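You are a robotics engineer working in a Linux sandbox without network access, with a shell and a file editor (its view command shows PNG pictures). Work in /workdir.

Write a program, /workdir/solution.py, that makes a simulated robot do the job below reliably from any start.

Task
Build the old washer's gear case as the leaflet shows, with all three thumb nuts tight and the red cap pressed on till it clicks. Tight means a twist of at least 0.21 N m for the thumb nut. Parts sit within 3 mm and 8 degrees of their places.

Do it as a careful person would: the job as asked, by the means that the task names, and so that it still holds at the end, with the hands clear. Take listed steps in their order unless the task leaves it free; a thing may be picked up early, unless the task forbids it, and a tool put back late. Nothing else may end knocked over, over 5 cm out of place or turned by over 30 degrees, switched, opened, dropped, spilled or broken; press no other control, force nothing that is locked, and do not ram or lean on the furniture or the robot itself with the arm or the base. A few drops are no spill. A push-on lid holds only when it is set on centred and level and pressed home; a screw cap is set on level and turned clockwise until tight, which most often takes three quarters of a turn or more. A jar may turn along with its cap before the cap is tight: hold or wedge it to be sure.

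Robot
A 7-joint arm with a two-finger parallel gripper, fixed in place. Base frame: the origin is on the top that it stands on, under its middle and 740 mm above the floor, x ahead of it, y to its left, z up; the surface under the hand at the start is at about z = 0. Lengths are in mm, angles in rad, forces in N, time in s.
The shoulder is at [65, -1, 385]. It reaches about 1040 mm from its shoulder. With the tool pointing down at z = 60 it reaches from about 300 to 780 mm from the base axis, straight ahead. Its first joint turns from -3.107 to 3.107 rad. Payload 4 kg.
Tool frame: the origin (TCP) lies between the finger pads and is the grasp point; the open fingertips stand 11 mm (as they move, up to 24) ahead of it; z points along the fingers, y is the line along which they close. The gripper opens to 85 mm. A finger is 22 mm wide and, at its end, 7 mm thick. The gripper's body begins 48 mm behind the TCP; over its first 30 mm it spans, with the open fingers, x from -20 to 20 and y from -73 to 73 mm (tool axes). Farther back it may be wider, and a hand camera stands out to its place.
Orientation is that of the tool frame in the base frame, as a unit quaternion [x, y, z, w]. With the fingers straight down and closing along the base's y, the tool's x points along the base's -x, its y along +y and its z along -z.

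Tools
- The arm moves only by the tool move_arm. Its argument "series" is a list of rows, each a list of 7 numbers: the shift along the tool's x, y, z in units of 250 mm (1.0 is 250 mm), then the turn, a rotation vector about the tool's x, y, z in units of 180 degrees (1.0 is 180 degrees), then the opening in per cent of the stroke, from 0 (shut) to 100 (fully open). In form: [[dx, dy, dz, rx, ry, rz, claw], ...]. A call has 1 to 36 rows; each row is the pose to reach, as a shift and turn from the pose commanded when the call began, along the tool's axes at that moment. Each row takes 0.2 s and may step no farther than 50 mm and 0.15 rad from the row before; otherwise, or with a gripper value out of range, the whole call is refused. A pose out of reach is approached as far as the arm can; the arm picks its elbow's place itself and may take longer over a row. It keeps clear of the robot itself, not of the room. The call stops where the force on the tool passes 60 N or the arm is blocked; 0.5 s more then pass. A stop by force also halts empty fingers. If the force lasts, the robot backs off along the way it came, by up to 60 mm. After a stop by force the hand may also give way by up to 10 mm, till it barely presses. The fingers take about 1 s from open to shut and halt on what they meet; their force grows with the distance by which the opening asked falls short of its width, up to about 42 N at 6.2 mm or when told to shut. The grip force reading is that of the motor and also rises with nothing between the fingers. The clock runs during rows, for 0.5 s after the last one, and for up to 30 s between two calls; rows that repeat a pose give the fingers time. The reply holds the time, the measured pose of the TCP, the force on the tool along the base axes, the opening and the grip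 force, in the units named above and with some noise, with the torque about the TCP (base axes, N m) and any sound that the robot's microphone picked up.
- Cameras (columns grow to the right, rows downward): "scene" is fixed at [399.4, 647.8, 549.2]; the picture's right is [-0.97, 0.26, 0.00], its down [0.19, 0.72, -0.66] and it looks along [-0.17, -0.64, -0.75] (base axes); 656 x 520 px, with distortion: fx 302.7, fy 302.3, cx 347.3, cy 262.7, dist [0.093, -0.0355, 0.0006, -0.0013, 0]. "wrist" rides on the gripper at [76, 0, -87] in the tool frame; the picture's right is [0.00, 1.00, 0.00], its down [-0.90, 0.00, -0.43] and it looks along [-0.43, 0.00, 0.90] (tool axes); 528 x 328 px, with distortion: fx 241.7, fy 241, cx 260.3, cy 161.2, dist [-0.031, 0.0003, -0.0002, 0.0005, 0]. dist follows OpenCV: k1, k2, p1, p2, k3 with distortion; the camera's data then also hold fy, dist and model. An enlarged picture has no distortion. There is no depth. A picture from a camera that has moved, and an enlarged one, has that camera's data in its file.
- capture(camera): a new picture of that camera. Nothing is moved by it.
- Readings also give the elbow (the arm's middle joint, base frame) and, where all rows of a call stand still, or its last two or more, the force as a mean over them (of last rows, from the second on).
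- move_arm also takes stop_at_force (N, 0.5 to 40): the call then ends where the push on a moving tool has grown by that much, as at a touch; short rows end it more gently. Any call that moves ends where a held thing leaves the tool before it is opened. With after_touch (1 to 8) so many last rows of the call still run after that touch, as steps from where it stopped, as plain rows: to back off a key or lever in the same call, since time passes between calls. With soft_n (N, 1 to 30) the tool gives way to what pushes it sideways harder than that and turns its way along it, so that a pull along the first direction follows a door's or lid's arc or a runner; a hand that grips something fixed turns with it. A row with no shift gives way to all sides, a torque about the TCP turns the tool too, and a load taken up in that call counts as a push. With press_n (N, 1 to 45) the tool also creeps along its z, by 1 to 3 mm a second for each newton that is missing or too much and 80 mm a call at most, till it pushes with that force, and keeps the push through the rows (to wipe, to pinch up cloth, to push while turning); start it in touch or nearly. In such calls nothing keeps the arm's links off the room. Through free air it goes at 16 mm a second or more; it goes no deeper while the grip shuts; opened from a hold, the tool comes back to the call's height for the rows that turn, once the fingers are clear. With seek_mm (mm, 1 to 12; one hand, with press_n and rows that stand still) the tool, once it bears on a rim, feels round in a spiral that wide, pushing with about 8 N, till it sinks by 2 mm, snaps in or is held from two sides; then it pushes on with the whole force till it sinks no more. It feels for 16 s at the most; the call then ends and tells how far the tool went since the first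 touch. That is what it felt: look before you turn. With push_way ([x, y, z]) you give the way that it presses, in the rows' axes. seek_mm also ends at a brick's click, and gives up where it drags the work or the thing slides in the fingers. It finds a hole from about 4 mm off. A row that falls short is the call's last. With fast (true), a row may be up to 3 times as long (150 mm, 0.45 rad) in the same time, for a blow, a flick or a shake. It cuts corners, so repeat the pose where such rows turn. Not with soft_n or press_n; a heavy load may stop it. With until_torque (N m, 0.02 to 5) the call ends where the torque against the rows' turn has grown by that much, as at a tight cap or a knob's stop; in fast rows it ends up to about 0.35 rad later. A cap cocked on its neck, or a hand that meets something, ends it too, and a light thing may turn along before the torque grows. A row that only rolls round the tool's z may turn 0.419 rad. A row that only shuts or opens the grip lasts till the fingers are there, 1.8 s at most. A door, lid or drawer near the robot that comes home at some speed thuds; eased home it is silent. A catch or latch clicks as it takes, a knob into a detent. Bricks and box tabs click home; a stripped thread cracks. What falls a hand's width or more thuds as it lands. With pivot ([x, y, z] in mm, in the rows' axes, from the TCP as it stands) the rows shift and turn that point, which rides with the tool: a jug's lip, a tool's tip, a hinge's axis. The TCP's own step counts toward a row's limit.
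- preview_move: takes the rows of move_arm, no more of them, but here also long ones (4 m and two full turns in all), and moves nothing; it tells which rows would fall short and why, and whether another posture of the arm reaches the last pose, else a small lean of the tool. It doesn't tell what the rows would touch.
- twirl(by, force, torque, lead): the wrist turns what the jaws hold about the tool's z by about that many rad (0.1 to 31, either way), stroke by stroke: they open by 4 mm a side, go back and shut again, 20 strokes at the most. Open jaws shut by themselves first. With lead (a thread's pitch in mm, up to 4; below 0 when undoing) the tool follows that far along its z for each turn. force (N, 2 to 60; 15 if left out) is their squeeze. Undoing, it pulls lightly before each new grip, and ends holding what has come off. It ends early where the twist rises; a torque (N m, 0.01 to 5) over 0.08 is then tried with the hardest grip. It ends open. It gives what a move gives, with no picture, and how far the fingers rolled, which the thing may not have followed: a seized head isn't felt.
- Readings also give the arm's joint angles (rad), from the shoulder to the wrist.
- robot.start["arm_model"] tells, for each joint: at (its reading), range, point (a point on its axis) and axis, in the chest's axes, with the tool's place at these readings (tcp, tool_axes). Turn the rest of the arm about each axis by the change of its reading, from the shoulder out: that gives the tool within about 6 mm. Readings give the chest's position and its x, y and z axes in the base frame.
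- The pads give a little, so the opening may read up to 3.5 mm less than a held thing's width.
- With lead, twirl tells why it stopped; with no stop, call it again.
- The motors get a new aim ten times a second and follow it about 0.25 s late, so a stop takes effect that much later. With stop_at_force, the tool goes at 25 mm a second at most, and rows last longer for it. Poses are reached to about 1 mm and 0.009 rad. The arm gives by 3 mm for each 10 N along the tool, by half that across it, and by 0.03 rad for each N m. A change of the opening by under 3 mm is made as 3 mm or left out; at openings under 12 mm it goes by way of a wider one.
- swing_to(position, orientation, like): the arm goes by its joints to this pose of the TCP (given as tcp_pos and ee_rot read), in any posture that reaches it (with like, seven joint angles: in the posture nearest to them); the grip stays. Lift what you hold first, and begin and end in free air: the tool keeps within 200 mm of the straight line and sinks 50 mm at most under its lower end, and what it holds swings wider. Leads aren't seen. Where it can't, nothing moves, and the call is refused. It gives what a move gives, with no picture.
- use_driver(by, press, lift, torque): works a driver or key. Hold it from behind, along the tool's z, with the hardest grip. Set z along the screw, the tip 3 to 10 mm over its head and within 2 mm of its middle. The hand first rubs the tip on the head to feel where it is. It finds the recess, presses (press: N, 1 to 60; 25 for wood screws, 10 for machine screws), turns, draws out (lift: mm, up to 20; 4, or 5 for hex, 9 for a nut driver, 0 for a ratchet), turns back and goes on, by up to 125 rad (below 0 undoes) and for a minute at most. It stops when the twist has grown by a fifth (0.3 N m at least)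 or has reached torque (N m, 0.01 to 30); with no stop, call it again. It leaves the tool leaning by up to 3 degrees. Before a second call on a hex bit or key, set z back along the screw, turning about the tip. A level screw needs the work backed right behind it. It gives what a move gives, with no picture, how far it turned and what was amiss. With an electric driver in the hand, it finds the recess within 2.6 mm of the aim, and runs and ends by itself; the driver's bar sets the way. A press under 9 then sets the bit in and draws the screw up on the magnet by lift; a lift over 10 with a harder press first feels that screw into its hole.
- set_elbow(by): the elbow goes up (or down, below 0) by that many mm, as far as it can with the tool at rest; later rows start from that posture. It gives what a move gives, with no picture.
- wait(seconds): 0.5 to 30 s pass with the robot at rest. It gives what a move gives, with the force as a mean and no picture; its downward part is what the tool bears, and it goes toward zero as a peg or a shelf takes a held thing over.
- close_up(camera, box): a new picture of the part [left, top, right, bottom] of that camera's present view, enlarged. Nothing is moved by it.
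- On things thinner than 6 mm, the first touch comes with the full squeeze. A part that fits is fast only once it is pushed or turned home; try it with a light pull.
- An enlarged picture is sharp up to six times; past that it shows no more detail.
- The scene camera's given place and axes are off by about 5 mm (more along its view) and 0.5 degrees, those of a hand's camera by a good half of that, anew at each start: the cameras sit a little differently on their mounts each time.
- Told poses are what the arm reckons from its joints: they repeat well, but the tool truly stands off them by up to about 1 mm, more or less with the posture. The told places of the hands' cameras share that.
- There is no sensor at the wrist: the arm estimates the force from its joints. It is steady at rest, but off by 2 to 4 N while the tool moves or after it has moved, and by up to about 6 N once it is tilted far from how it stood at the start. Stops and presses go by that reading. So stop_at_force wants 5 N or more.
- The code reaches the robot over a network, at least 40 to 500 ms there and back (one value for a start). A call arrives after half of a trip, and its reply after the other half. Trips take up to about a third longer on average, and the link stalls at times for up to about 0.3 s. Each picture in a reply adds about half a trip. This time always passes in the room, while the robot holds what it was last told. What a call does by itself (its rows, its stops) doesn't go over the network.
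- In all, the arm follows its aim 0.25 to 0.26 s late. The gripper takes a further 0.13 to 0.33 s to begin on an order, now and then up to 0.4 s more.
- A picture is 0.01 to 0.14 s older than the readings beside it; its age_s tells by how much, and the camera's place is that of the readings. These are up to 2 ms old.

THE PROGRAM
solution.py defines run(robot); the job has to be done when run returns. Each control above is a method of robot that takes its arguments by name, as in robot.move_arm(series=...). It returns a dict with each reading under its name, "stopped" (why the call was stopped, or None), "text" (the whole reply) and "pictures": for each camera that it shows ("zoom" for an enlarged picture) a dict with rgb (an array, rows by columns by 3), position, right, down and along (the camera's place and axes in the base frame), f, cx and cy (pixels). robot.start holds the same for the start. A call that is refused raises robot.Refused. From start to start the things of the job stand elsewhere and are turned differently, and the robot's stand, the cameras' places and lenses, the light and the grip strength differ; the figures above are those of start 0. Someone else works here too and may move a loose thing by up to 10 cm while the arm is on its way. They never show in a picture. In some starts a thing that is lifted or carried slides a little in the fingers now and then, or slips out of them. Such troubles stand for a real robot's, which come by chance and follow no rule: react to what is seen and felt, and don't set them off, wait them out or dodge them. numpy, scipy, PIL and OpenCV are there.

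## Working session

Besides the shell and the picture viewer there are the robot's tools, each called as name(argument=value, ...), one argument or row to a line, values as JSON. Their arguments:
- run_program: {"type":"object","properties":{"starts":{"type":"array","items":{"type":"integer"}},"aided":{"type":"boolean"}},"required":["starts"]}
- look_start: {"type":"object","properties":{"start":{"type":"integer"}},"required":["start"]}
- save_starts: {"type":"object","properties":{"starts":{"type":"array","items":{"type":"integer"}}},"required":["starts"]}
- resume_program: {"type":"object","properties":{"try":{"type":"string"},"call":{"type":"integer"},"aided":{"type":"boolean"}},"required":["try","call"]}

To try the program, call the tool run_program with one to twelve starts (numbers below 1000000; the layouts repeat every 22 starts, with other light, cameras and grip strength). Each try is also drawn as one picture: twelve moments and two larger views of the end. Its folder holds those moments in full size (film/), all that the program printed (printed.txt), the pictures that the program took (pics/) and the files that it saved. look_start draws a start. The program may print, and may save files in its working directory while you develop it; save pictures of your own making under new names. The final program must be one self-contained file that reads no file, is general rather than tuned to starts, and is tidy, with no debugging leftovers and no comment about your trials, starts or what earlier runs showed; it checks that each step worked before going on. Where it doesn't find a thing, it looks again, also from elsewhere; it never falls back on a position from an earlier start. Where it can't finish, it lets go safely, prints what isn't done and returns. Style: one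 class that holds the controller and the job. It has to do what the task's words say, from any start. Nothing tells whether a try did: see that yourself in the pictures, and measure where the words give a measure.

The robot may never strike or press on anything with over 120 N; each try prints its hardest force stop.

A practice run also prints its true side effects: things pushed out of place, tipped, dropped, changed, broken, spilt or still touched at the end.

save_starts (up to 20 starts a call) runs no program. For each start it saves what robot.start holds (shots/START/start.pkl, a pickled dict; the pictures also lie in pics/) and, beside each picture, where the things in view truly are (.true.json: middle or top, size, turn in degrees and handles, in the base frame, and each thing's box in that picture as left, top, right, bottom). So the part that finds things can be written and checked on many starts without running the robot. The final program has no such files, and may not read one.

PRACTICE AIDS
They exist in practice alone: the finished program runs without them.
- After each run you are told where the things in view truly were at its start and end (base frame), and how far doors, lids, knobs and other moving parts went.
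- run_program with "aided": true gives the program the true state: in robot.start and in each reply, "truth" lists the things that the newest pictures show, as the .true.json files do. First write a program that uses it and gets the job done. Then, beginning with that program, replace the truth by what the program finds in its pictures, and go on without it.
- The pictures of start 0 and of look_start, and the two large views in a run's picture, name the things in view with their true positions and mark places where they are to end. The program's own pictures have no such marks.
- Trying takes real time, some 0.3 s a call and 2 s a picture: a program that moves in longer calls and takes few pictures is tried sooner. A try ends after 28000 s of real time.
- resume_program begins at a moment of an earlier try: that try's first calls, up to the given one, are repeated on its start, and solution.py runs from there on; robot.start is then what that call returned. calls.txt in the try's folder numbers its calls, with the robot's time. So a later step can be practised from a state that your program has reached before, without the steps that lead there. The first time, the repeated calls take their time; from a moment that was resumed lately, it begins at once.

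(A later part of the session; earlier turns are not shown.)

```bash
cd /workdir && wc -l dev/main.py dev/hooks.py dev/x_drop.py && cat dev/mk.sh && cat dev/x_drop.py && cat dev/hooks.py
```

```text
 1404 dev/main.py
  113 dev/hooks.py
   44 dev/x_drop.py
 1561 total
#!/bin/bash
# usage: mk.sh [stop_after_installs] [resume_state] [extra_file]
cd /workdir
{ cat dev/main.py; echo; echo "_STOP=${1:-99}; _RESUME='${2:-}'; _TRACE=['sight','start_on','slide_down','height_on','press','feel','screw','tighten','run_down','pick','put_on','search','untwist']"; cat dev/hooks.py; [ -n "$3" ] && cat $3; } > solution.py
python -c "import ast;ast.parse(open('/workdir/solution.py').read())"

def _truthof(self, word):
    r = self.robot.capture(camera='wrist'); t = r.get('truth', []); t = t['things'] if isinstance(t, dict) else t
    return [(x['centre'], x['tilt']) for x in t if word in x['name'] and x['tilt'] > 3]
_pick0 = Builder.pick
def _pick(self, name):
    _pick0(self, name)
    if name not in _S.todo: return
    mode = _S.todo.pop(name); rng = _S.rng; base = self.built[0].pose[:3, 3]
    self.withdraw()
    if mode == 'base':
        self.travel(np.r_[base[:2] + rng.uniform(35, 85) * level(rng.uniform(0, 6.28))[:2], 0, self.front, 0])
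    else:
        choices = []
        for _ in range(300):
            lean = rng.choice([1.08, 1.08, -.63]) if name in ('bush', 'sun') else 1.08
            yaw = self.front + rng.uniform(-3, 3); spot = np.r_[rng.uniform(80, 640), rng.uniform(280, 450), 0]
            part = Thing(name, tool_pose(np.r_[0, 0, 0, yaw, lean]) @ self.held.pose)
            stance = np.r_[spot + np.r_[-middle(part)[:2], self.floor + 10 - surface(part)[:, 2].min()], yaw, lean]
            there = Thing(name, tool_pose(stance) @ self.held.pose)
            if not any(overlap(there, o) for o in self.built + self.loose): choices.append((rng.uniform(0, 20), stance))
        stance = self.roomiest(choices, self.gap + 14); self.travel(stance); self.move(stance, step=8, guard=10)
    self.grip(self.gap + 14); self.held = None; self.last_seen = self.tool[:3, 3].copy()
    self.rise_to(self.goal[2] + 60)
    _log('DD', name, mode, _r(self.last_seen, 0), _truthof(self, name))
    raise Setback('forced drop')
Builder.pick = _pick
_sd0 = Builder.set_down
def _sd(self):
    name = self.held.name; _log('SD', name, 'slant', round(self.slant(), 2)); _sd0(self); _log('SD done', _r(self.goal, 2), _truthof(self, name))
Builder.set_down = _sd
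def _build(self):
    number = int(_os.getcwd().split('start')[-1]); _S.rng = np.random.default_rng(number + _SEED)
    _S.todo = {n: _S.rng.choice(['mat', 'base'], p=[.65, .35]) for n in ('bush', 'planet', 'sun', 'nut', 'cap')}
    self.survey()
    base, post, *pegs = self.built
    self.install('bearing', over(post, 0), post)
    bushes = [self.install('bush', over(pin, 0), pin) for pin in pegs[:1]]
    self.install('planet', over(bushes[0], 10), bushes[0])
    sun = self.install('sun', over(post, height('bearing')), post)
    self.install('nut', over(pegs[4], height('ring') + EAR_TOP), pegs[4])
    self.install('cap', over(sun, 75), sun)
Builder.build = _build
_SEED = 0


# ======================= development hooks (not part of the final program) =======================
import pickle as _pk, time as _time, traceback as _tb, os as _os, sys as _sys
np.set_printoptions(precision=2, suppress=True, linewidth=200)
_LOG = open('log.txt', 'a', buffering=1)
_S = SimpleNamespace(n=0, t=0., views=0, inst=0, depth=0)
def _log(*a): print(*a, file=_LOG)
def _r(x, d=1): return np.round(np.asarray(x, float), d).tolist()

class _Robot:
    def __init__(self, robot): self._robot = robot; self.start = robot.start; self.Refused = robot.Refused
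    def __getattr__(self, name):
        f = getattr(self._robot, name)
        def call(**k):
            t0 = _time.time()
            try: r = f(**k)
            except self.Refused as e:
                _log('REFUSED', name, e, k); raise
            _S.n += 1; _S.t = r.get('t', _S.t)
            who = _sys._getframe(1); chain = []
            while who and len(chain) < 3:
                if who.f_code.co_name not in ('send', 'move', 'rise_to', 'call', 'wrapper', '<listcomp>'): chain.append(who.f_code.co_name)
                who = who.f_back
            opts = {a: b for a, b in k.items() if a not in ('series', 'camera')}
            extra = [l for l in r['text'].split('\n') if not l.startswith(('t:', 'tcp_pos', 'ee_rot', 'force:', 'ft_torque', 'finger_', 'joint angles', 'elbow', 'chest', 'picture', 'truth', 'joints allow', 'mean force'))]
            if 'tcp_pos' in r and name != 'close_up':
                _log(f"#{_S.n} t={_S.t:.0f} r={_time.time()-t0:.0f} {name}[{len(k.get('series', []))}] {'<'.join(chain[:2])} {opts or ''} p={_r(r['tcp_pos'])} F={_r(r['force'])} T={_r(r['ft_torque'], 3)} gap={r['finger_gap']} gf={r['finger_force']} j7={r['joint angles'][6]:.2f}", ' | '.join(extra)[:330])
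            else:
                _log(f"#{_S.n} t={_S.t:.0f} {name} {'<'.join(chain[:2])} {opts}")
            return r
        return call

_mv = Builder.make_view
def _make_view(self, picture, tool, gap):
    v = _mv(self, picture, tool, gap); v.rgb = picture['rgb']; v.n = _S.n; v.k = 0
    p = {k: picture[k] for k in ('position', 'right', 'down', 'along', 'f', 'cx', 'cy', 'rgb')}
    p.update(R=tool[:3, :3], tcp=tool[:3, 3], gap=gap, mount=self.mount, held=tuple(self.held) if self.held else None)
    _pk.dump(p, open(f'v{_S.n:04d}.pkl', 'wb'))
    return v
Builder.make_view = _make_view
_fit = Builder.fit
def _fit2(self, view, name, guesses, span, *a, **k):
    pose, score = _fit(self, view, name, guesses, span, *a, **k)
    who = _sys._getframe(1).f_code.co_name
    if who not in ('candidates', 'adjust', '<listcomp>', '<genexpr>', 'fit_tilted'):
        tint = self.tint(view, name, pose)
        _log(f"   fit {who} {name} {_r(pose[:3, 3], 2)} axis {_r(pose[:2, 2], 3)} head {np.degrees(np.arctan2(pose[1, 0], pose[0, 0])):.1f} score {score:.2f} tint {_r(tint, 2)} d={_r(pose[:3, 3] - guesses[0][:3, 3])}")
        im = cv2.resize(view.rgb[:, :, ::-1], None, fx=2, fy=2, interpolation=cv2.INTER_CUBIC)
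        P, _, w = self.outline(view, name, pose)
        for u, ww in zip(self.project(view, apply(pose, P)), w):
            cv2.circle(im, (int((u.real + .5) * 32 - 8), int((u.imag + .5) * 32 - 8)), 16, (0, 0, 255) if ww == 1 else (255, 0, 255), -1, cv2.LINE_AA, 4)
        cv2.putText(im, f'{who} {name} {score:.2f}', (4, im.shape[0] - 8), 0, .9, (0, 255, 255), 2)
        cv2.imwrite(f'o{view.n:04d}_{view.k}.jpg', im, [1, 80]); view.k += 1
    return pose, score
Builder.fit = _fit2
def _traced(name, show):
    f = getattr(Builder, name)
    def wrapper(self, *a, **k):
        try: out = f(self, *a, **k)
        except Setback as e:
            _log(f'  !! {name}: Setback {e}'); raise
        _log(f'  -> {name}', show(self, a, out)); return out
    setattr(Builder, name, wrapper)
def _things(ts): return '; '.join(f'{t.name} {t.pose[0, 3]:.0f},{t.pose[1, 3]:.0f},{t.pose[2, 3]:.0f} {t.likeness:.2f}' + ('' if t.pose[2, 2] > .99 else f' ax{_r(t.pose[:3, 2], 2)}') for t in sorted(ts, key=lambda t: t.name))
for _n in _TRACE:
    if hasattr(Builder, _n): _traced(_n, lambda s, a, o: o if not isinstance(o, np.ndarray) else _r(o, 2))
_traced('locate', lambda s, a, o: _things([a[0]]) + ' => ' + (_things([o]) if o else 'None'))
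_traced('candidates', lambda s, a, o: _things(o) if len(a) > 3 and a[3] < 175 else '.') if 0 else None
_traced('take_stock', lambda s, a, o: _things(s.loose))
_traced('measure_base', lambda s, a, o: f'{_r(s.built[0].pose[:3, 3], 2)} {_r(s.built[2].pose[:3, 3], 2)} {_r(s.built[6].pose[:3, 3], 2)} mount {_r(s.mount[:3, 3], 2)} {_r(Rotation.from_matrix(s.mount[:3, :3]).as_rotvec(), 4)}')

_cand = Builder.candidates
def _cand2(self, view, name, spot, span, fallen=False):
    out = _cand(self, view, name, spot, span, fallen)
    if fallen: _log('  -> fallen', view.n, _r(spot, 0), _things([t for t in out if t.likeness > .15]))
    return out
Builder.candidates = _cand2
def _plain(x):
    if isinstance(x, Thing): return ('#T', *x)
    if isinstance(x, list): return [_plain(y) for y in x]
    return x
def _unplain(x):
    if isinstance(x, tuple) and x and isinstance(x[0], str) and x[0] == '#T': return Thing(*x[1:])
    if isinstance(x, list): return [_unplain(y) for y in x]
    return x
_install, _survey = Builder.install, Builder.survey
def _install2(self, name, seat, *a, **k):
    _S.inst += 1
    if _RESUME and _S.inst < _S.resume_inst: return Thing(name, seat)
    if _RESUME and _S.inst == _S.resume_inst: self.built = _S.built
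    if _S.inst > _STOP: raise RuntimeError('dev stop')
    _log(f'== install {_S.inst} {name} at call {_S.n} t={_S.t:.0f} real={_time.time() - _S.t0:.0f}')
    _pk.dump((_S.n, _S.inst, {k: _plain(v) for k, v in self.__dict__.items() if k not in ('robot', 'reply')}), open(f'state{_S.inst:02d}.pk', 'wb'))
    return _install(self, name, seat, *a, **k)
def _survey2(self):
    if not _RESUME: return _survey(self)
    _S.n, _S.resume_inst, state = _pk.load(open(_RESUME, 'rb'))
    self.__dict__.update({k: _unplain(v) for k, v in state.items()})
    _S.built = self.built; self.built = self.built[:9]
Builder.install, Builder.survey = _install2, _survey2

def run(robot):
    _S.t0 = _time.time()
    if _RESUME:
        first = _pk.load(open(_os.path.dirname(_RESUME) + '/start.pk', 'rb'))
        robot.start.update({k: first[k] for k in ('arm_model',) if k not in robot.start})
        robot.start.setdefault('pictures', {}).update(first['pictures'])
    _pk.dump({k: v for k, v in robot.start.items() if k != 'truth'}, open('start.pk', 'wb'))
    try: Builder(_Robot(robot)).run()
    except Exception:
        _log(_tb.format_exc()); print(_tb.format_exc()[-600:])
    _log(f'== end at call {_S.n} t={_S.t:.0f} real={_time.time() - _S.t0:.0f}')
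```

```bash
cd /workdir && sed -n 1,420p dev/main.py
```

```text
"""Assemble the washer's gear case as its leaflet shows.

Every part is a turned shape with a known half section.  The program finds the parts by
fitting the edges of those shapes to the wrist camera's pictures, measures each part again
in the hand beside the pin that it goes on, feels it home and checks it in a last picture.
Lengths are in mm, angles in rad; a pose is a 4 x 4 matrix in the robot's base frame, and a
part's own frame has its origin in the middle of its foot and z up its axis.
"""
from collections import namedtuple
from contextlib import suppress
from functools import cache
from itertools import islice, product
from types import SimpleNamespace

import cv2
import numpy as np
from scipy.ndimage import maximum_filter
from scipy.optimize import least_squares
from scipy.spatial.transform import Rotation

# Colours as the least and the most of (log red/green, log blue/green, log relative brightness).
GREY = (-.15, -.15, -9), (.17, .15, 9)
DARK = (-.15, -.15, -9), (.2, .15, .25)
LIGHT = (-.15, -.25, .1), (.17, .15, 9)
RED = (.45, -.4, -9), (9, .3, 9)
BLUE = (-9, .2, -9), (-.1, 9, 9)
BRASS = (0, -9, -9), (.9, -.4, 9)
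GREEN = (-.6, -.45, -9), (-.12, -.05, 9)

# section: corners (radius, height, how crisp that edge looks); width and depth: of the grip.
Kind = namedtuple('Kind', 'section colour width depth', defaults=(GREY, 0, 0))
KINDS = {
    'bearing': Kind([(6.2, 0, 0), (13, 0, 0), (13, 9.3, .5), (12.4, 10, 1), (7.2, 10, 1),
                     (6.2, 9, .5)], LIGHT, 26, 8),
    'bush': Kind([(5, 0, 0), (10, 0, .3), (10, 9.3, .5), (9.4, 10, .5), (7, 10, .3),
                  (7, 34.8, .5), (6, 36, 1), (4.2, 36, 1)], BRASS, 14, 18),
    'planet': Kind([(7.8, 0, 0), (16.8, 0, .2), (16.2, 16, .3), (11, 16, 0), (11, 25.3, .3),
                    (10.5, 26, .6), (7.2, 26, 1)], LIGHT, 22, 8.5),
    'sun': Kind([(0, 0, 0), (14.5, 0, .2), (14.5, 16, .3), (6, 16, .3), (6, 83.4, 1),
                 (4.6, 85, 1), (0, 85, 0)], GREY, 12, 28),
    'ring': Kind([(48.5, 0, 0), (58, 0, .3), (58, 37, .5), (56.9, 38, 1), (49.8, 38, 1),
                  (48.5, 36.7, 0)], DARK, 10.4, 6.5),
    'cover': Kind([(6.2, 0, 0), (60, 0, 0), (60, 4, .3), (59, 5, 1), (19, 5, .3), (19, 20, .5),
                   (18, 21, 1), (6.2, 21, 1)], GREY, 38, 11),
    'nut': Kind([(4.5, 0, 0), (9, 0, 0), (9, 5, 0), (14.1, 5, 0), (14.1, 15, .2), (13.4, 16, 1),
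                 (4.5, 16, 1)], DARK, 28, 11),
    'seal': Kind([(6.2, 0, 0), (15, 0, .5), (15, 9, 1), (14.45, 10, .5), (7.25, 10, .5),
                  (6.2, 8.7, 1)], BLUE, 30, 8),
    'pulley': Kind([(6.2, 0, 0), (27.8, 0, .3), (27.8, 15.5, .3), (27.5, 16, 1), (7.4, 16, 1),
                    (6.2, 15, .5)], GREY, 56, 13),
    'cap': Kind([(6.8, 0, 0), (11, 0, 0), (11, .8, .5), (11, 14, 1), (9, 16, 1), (0, 16, 0)],
                RED, 22, 12),
    'base': Kind([(0, 0, 0), (82, 0, .3), (82, 13, .5), (80.9, 14, 1), (62.5, 14, 0),
                  (62.5, 18, .5), (58.5, 18, .5), (58.5, 14, .5), (0, 14, 0)]),
    'post': Kind([(0, 0, 0), (6, 0, 0), (6, 19.8, .4), (4.85, 21, 1), (0, 21, 0)]),
    'pin': Kind([(0, 0, 0), (4, 0, 0), (4, 34, .4), (3.08, 35, 1), (0, 35, 0)]),
    'stud': Kind([(0, 0, 0), (4, 0, 0), (4, 59, .4), (3.08, 60, 1), (0, 60, 0)]),
    'pin tip': Kind([(0, 0, 0), (4, 0, 0), (4, 5, .4), (3.08, 6, 1), (0, 6, 0)]),
    'post tip': Kind([(0, 0, 0), (6, 0, 0), (6, 4.8, .4), (4.85, 6, 1), (0, 6, 0)]),
    'bush tip': Kind([(4.2, 0, 0), (7, 0, 0), (7, 4.8, .5), (6, 6, 1), (4.2, 6, 1)]),
    'sun tip': Kind([(0, 0, 0), (6, 0, 0), (6, 4.4, .7), (4.6, 6, 1), (0, 6, 0)]),
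}
PARTS = [name for name, kind in KINDS.items() if kind.width]
COUNTS = dict.fromkeys(PARTS, 1) | {'bearing': 2, 'bush': 4, 'planet': 4, 'nut': 3}
PRESS_FITS = 'bearing', 'seal', 'cap'
SLACK = {'ring': 2, 'nut': 13}       # how high over its seat a part may be left unpressed
TIPS = {'pin': 'pin tip', 'stud': 'pin tip', 'post': 'post tip', 'bush': 'bush tip',
        'sun': 'sun tip'}
PLATE = 14                   # height of the base's plate, on which post, pins and studs stand
PIN_CIRCLE, STUD_CIRCLE = 31.5, 71
EAR_RIMS, EAR_TOP = (4.9, 12.4), 5
RING_WALL = 53.25            # radius of the middle of the ring gear's wall
PITCH = 1.25                 # of the studs' thread
TIGHT = .21                  # N m
STROKE = 85                  # the gripper's widest opening
LEANS = -.63, 1.08           # how far the hand can lean before camera or wrist meet the mat
UP = np.array([0., 0, 1])

Thing = namedtuple('Thing', 'name pose likeness', defaults=(1.,))


class Setback(Exception):
    """A step did not work out; it can be tried again."""


def frame(origin=(0, 0, 0), turn=(0, 0, 0)):
    """The pose with this origin, turned by this rotation vector."""
    pose = np.eye(4)
    pose[:3, :3], pose[:3, 3] = Rotation.from_rotvec(turn).as_matrix(), origin
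    return pose


def apply(pose, points):
    return np.asarray(points, float) @ pose[:3, :3].T + pose[:3, 3]


def turned(pose, turn, about):
    """The pose after a turn about a point of the base frame."""
    return frame(about, turn) @ frame(-np.asarray(about)) @ pose


def tool_pose(stance):
    """The tool's pose for (x, y, z, yaw, lean); yaw and lean point to the camera's side."""
    down = frame(stance[:3], UP * stance[3]) @ frame(turn=(np.pi, 0, 0))
    return down @ frame(turn=(0, stance[4], 0))


def wrapped(angle, about=0., period=2 * np.pi):
    return about + (angle - about + period / 2) % period - period / 2


def level(angle):
    """Level unit vectors at these compass angles."""
    return np.stack([np.cos(angle), np.sin(angle), 0 * angle], -1)


def spaced(count, start=0.):
    return start + np.arange(count) * 2 * np.pi / count


def square(span, step):
    """Level shifts on a square grid."""
    ticks = np.arange(-round(span / step), round(span / step) + 1) * step
    return np.stack(np.meshgrid(ticks, ticks, [0.], indexing='ij'), -1)[:, :, 0]


def height(name):
    return max(corner[1] for corner in KINDS[name].section)


def radius(name):
    return STUD_CIRCLE + 13 if name == 'cover' else max(c[0] for c in KINDS[name].section)


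def top(thing):
    return apply(thing.pose, UP * height(thing.name))


def middle(thing):
    return apply(thing.pose, UP * height(thing.name) / 2)


def over(thing, z):
    """The thing's pose, raised by this much."""
    return frame(UP * z) @ thing.pose


def surface(thing):
    """Points all over a thing, in the base frame."""
    corners = np.array(KINDS[thing.name].section)[:, :2]
    rims = [rim for a, b in zip(corners, corners[1:])
            for rim in np.linspace(a, b, int(np.linalg.norm(b - a) / 8) + 2)[1:]]
    points = [r * level(spaced(int(r) + 10)) + UP * z for r, z in rims]
    if thing.name == 'cover':
        points += [ear * STUD_CIRCLE + r * level(spaced(20)) + UP * EAR_TOP
                   for ear in level(spaced(3)) for r in EAR_RIMS]
    return apply(thing.pose, np.vstack(points))


@cache
def core(name, skin, solid):
    """A part's half section less a skin, in cells of 0.1 mm from 2 mm under its foot."""
    corners = [corner[:2] for corner in KINDS[name].section] + [(0, height(name)), (0, 0)] * solid
    cells = (np.array(corners) * 10).round().astype(np.int32) + (0, 20)
    body = cv2.fillPoly(np.zeros((900, 900), np.uint8), [cells], 1)
    return cv2.erode(body, np.ones((round(20 * skin) + 1,) * 2)) > 0


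def within(name, points, skin, solid=False):
    """Which points of a part's own frame lie under its skin; if solid, its bore counts too."""
    cells = np.stack([points[..., 2] + 2, np.hypot(points[..., 0], points[..., 1])]) * 10
    return core(name, skin, solid)[tuple(cells.round().clip(0, 899).astype(int))]


def overlap(one, other):
    """Whether two things would take up the same room."""
    return np.linalg.norm(middle(one) - middle(other)) < 8 or any(
        within(b.name, apply(np.linalg.inv(b.pose), surface(a)), 2.5, b.name != 'ring').any()
        for a, b in ((one, other), (other, one)))


def resting(name, turn, spot):
    """The pose of a part that is turned from upright and rests with its middle over the spot."""
    thing = Thing(name, frame(turn=turn))
    return frame(spot - np.r_[middle(thing)[:2], surface(thing)[:, 2].min()]) @ thing.pose


def attitudes(name):
    """Turns from upright in which a fallen part may come to rest."""
    if radius(name) > 30:
        tilts = .15, .3, .45, .6
    else:
        tilts = .3, .55, .8, 1.05, 1.3, 1.55
        tilts += {'bush': (1.7, 2, 2.4, 2.8, np.pi), 'sun': (1.7,)}.get(name, ())
        tilts += (1.8, 2.1, 2.35, 2.6, 2.85, np.pi) * (name in ('planet', 'nut', 'cap'))
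    density = max(26, .8 * height(name))
    return [0 * UP] + [tilt * way for tilt in tilts
                       for way in level(spaced(int(density * np.sin(tilt)) + 1))]


def waists(name):
    """Heights and widths at which a lying part can be gripped, its widest barrel first."""
    section = KINDS[name].section
    (low, high, r), *slimmer = [(low, high, r) for (r, low, _), (above, high, _)
                                in zip(section, section[1:]) if abs(r - above) < 1 and high > low + 8]
    return [((low + high) / 2, 2 * r)] + [(z, 2 * r) for low, high, r in slimmer
                                          for z in np.arange(low + 14, max(high - 6, low + 15), 12)]


def fingertip(gap):
    """How far the fingertips stand ahead of the TCP at this opening."""
    return np.sqrt(57.5 ** 2 - (gap / 2 - 5.7) ** 2) - 33


def hand_boxes(gap):
    """The low and high corners of boxes that fill the hand, in the tool's frame with y >= 0."""
    side, tip = gap / 2, fingertip(gap)
    return np.array([[(-11, side, tip - 6), (11, side + 7, tip)],
                     [(-11, side, tip - 30), (11, side + 14, tip - 6)],
                     [(-20, side, tip - 42), (20, side + 24, tip - 25)],
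                     [(-20, side, -48), (20, min(side + 40, 73), tip - 42)],
                     [(-20, 0, -78), (20, 73, -48)],
                     [(-45, 0, -330), (45, 50, -78)],
                     [(40, 0, -115), (100, 45, -62)]]).transpose(1, 0, 2)


def camera_pose(picture):
    axes = Rotation.from_matrix(np.c_[picture['right'], picture['down'], picture['along']])
    return frame(picture['position'], axes.as_rotvec())


def hues(rgb):
    """A picture in the terms in which the colours above are given."""
    logs = np.log(cv2.GaussianBlur(rgb, (0, 0), .8).astype(np.float32) + 8)
    brightness = logs.max(2) - np.median(logs.max(2))
    return np.dstack([logs[..., ::2] - logs[..., 1:2], brightness])


def is_colour(values, colour):
    return ((values > colour[0]) & (values < colour[1])).all(-1)


def sample(image, pixels):
    """The image at these pixels (complex: column + i row), for a 2-D array of them."""
    return cv2.remap(image, pixels.real.astype(np.float32), pixels.imag.astype(np.float32),
                     cv2.INTER_LINEAR)


class Builder:
    def __init__(self, robot):
        self.robot = robot
        self.snapped = False         # whether a snap was heard since the last grasp
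        self.strained = False        # whether a joint has come to its end
        self.read(robot.start)
        self.adopt_reading()
        self.opening = self.gap
        self.lens = robot.start['pictures']['wrist']
        self.eye = np.linalg.inv(self.tool) @ camera_pose(self.lens)
        self.mount = np.eye(4)       # how the wrist camera sits off its told place
        model = robot.start['arm_model']
        shoulder, elbow, wrist = np.array(model['point'])[1::2]
        self.shoulder = shoulder + robot.start['chest position']
        self.links = np.linalg.norm(elbow - shoulder), np.linalg.norm(wrist - elbow)
        self.hand_length = np.linalg.norm(wrist - model['tcp'])
        self.floor = 0.              # height of the mat
        self.front = self.goal[3]    # the yaw that keeps the camera on the mat's free side
        self.mat = self.mat_size = None
        self.backdrop = None         # points of a slope behind the mat, where the leaflet stands
        self.built, self.loose = [], []
        self.held = None             # the Thing in the hand, with its pose in the tool's frame
        self.last_seen = None        # where to begin looking for a part that is missing
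        self.tried = []              # stances in which the present part was gripped or pushed
        self.fumbles = 0             # grasps in a row that have failed
        self.refuted = []            # places where a close look showed no such part
        self.doubts = []             # what could not be made sure of

    # ------------------------------------------------------------------ moving

    def read(self, reply):
        self.tool = frame(reply['tcp_pos'], Rotation.from_quat(reply['ee_rot']).as_rotvec())
        self.gap, self.torque = reply['finger_gap'], reply['ft_torque'][2]
        self.elbow = reply['elbow']
        self.snapped |= 'snap' in reply['text'] or 'click' in reply['text']
        return reply

    def adopt_reading(self):
        """Go on from the measured pose, as the arm does after a stop."""
        azimuth = np.arctan2(self.tool[1, 3], self.tool[0, 3])
        yaw = wrapped(np.arctan2(self.tool[0, 1], -self.tool[1, 1]), azimuth)
        self.aim = self.tool.copy()
        self.goal = np.r_[self.tool[:3, 3], yaw, np.arctan2(self.tool[2, 0], -self.tool[2, 2])]

    def send(self, rows, **options):
        """Run rows of (shift, turn); True if they ended at the force or torque asked for."""
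        series = [[*(np.asarray(shift) / 250).tolist(), *(np.asarray(turn) / np.pi).tolist(),
                   float(np.clip(100 * self.opening / STROKE, 0, 100))] for shift, turn in rows]
        reply = self.read(self.robot.move_arm(series=series, **options))
        stopped = reply['stopped'] or ''
        if options and 'asked' in stopped:
            return True
        self.strained |= 'out of reach' in reply['text']
        if stopped or 'out of reach' in reply['text']:
            self.adopt_reading()
            raise Setback(stopped or 'a pose was out of reach')
        return False

    def move(self, *stances, step=45., free=True, guard=None):
        """Go through these stances; True if a straight, guarded move met something.

        Rows count from the commanded pose, which is tracked in `aim`; in free air it is
        drawn toward the measured pose, so that what error is left gets smaller.
        """
        path = [self.goal]
        for stance in stances:
            change = stance - path[-1]
            count = max(np.linalg.norm(change[:3]) / step, np.linalg.norm(change[3:]) / .13, 1)
            path += list(np.linspace(path[-1], stance, int(np.ceil(count)) + 1)[1:])
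        for first in range(1, len(path), 22):
            piece = path[first:first + 22]
            poses = [np.linalg.inv(self.aim) @ tool_pose(stance) for stance in piece]
            met = self.send([(pose[:3, 3], Rotation.from_matrix(pose[:3, :3]).as_rotvec())
                             for pose in poses], **({'stop_at_force': guard} if guard else {}))
            way, self.goal = (piece[-1] - self.goal)[:3], piece[-1].copy()
            if met:
                self.goal[:3] -= way * (way @ (self.goal[:3] - self.tool[:3, 3])) / (way @ way)
            self.aim = tool_pose(self.goal)
            if met:
                return True
        if free and not guard:
            error = np.linalg.inv(self.aim) @ self.tool
            self.aim = self.aim @ frame(.5 * error[:3, 3],
                                        .3 * Rotation.from_matrix(error[:3, :3]).as_rotvec())
        return False

    def rise_to(self, z, **options):
        return self.move(np.r_[self.goal[:2], z, self.goal[3:]], **options)

    def grip(self, opening):
        self.opening = opening
        self.send([((0, 0, 0), (0, 0, 0))])

    def touch(self, lowest):
        """Sink till the fingertips rest firmly on something; how high they stand there."""
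        for _ in range(3):
            self.rise_to(lowest, step=3, guard=7)
            touched = self.tool[2, 3]
            self.rise_to(touched - 3, free=False)
            if self.tool[2, 3] > touched - 1.2:
                return self.tool[2, 3] - fingertip(self.opening)
        raise Setback('nothing was felt where it should be')

    def release(self):
        """Take the load off the arm and open the fingers a little."""
        self.rise_to(max(self.tool[2, 3] - 1, self.goal[2]), free=False)
        self.grip(max(self.gap, self.opening) + 6)

    def roll(self, angle, sink=0., **options):
        """Roll the upright hand clockwise from above; True if it ended at the torque asked for."""
        count = int(abs(angle) / .41) + 1
        shares = np.arange(1, count + 1) / count
        met = self.send([(UP * sink * share, UP * angle * share) for share in shares], **options)
        if met:
            self.adopt_reading()
        else:
            self.goal -= 0, 0, sink, angle, 0
            self.aim = self.aim @ frame(UP * sink, UP * angle)
        return met

    def azimuth(self, point):
        return wrapped(np.arctan2(*(point - self.shoulder)[1::-1]), self.front)

    def reaches(self, stance):
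        """Whether the arm gets there; leaning far at a slant to the arm turns its wrist over."""
        wrist = apply(tool_pose(stance), (0, 0, -self.hand_length))
        aside = abs(stance[3] - self.azimuth(stance[:3]))
        far = np.linalg.norm((stance[:3] - self.shoulder)[:2]) > 450
        return (275 < np.linalg.norm(wrist - self.shoulder) < sum(self.links) - 25 and aside < 2.6
                and (stance[4] < .52 or aside < .35 or far and 1.35 < aside < 1.7))

    def raise_elbow(self):
        """Bring the elbow back up, away from the room, if it has sunk to one side."""
        line = apply(self.tool, (0, 0, -self.hand_length)) - self.shoulder
        (upper, lower), span = self.links, np.linalg.norm(line)
        along = (upper ** 2 - lower ** 2 + span ** 2) / (2 * span)
        highest = along * line[2] + np.sqrt(max(upper ** 2 - along ** 2, 0)) * np.hypot(*line[:2])
        sunk = self.shoulder[2] + highest / span - self.elbow[2]
        if sunk > 25:
            self.read(self.robot.set_elbow(by=float(sunk)))

    def untwist(self):
        """Swing the arm back into the posture that it began in, high over the mat's front."""
        stance = np.r_[apply(self.mat, (self.mat_size[0] / 4, 0, 280)), self.front, 0]
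        for place in (np.r_[self.goal[:2], stance[2]], stance[:3]):
            with suppress(Setback):
                self.move(np.r_[place, self.goal[3:]])
        with suppress(self.robot.Refused):
            self.read(self.robot.swing_to(
                position=stance[:3].tolist(), like=self.robot.start['joint angles'],
                orientation=Rotation.from_matrix(tool_pose(stance)[:3, :3]).as_quat().tolist()))
        self.adopt_reading()
        self.strained = False

    def clear_height(self, stance):
        """The least height of the TCP at which hand and load pass over everything here."""
        below = fingertip(min(self.opening, self.gap)) + 11 * abs(stance[4])
        width = self.gap / 2 + 55 + 200 * (abs(stance[4]) > .4)
        if self.held:
            pose = tool_pose(np.r_[0, 0, 0, stance[3:]]) @ self.held.pose
            load = surface(Thing(self.held.name, pose))
            spread = np.hypot(*load.T[:2]).max()
            below, width = max(below, .08 * spread - load[:, 2].min()), max(width, spread + 20)
        tops = [middle(thing)[2] + height(thing.name) / 2 * abs(thing.pose[2, 2])
                + radius(thing.name) * np.hypot(*thing.pose[:2, 2])
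                for things, doubt in ((self.built, 0), (self.loose, 60)) for thing in things
                if np.linalg.norm(middle(thing)[:2] - stance[:2])
                < width + radius(thing.name) + doubt]
        return max(tops + [self.floor + height('ring')]) + 12 + below

    def withdraw(self):
        """Rise straight out of whatever is near, unless the hand is clear already."""
```

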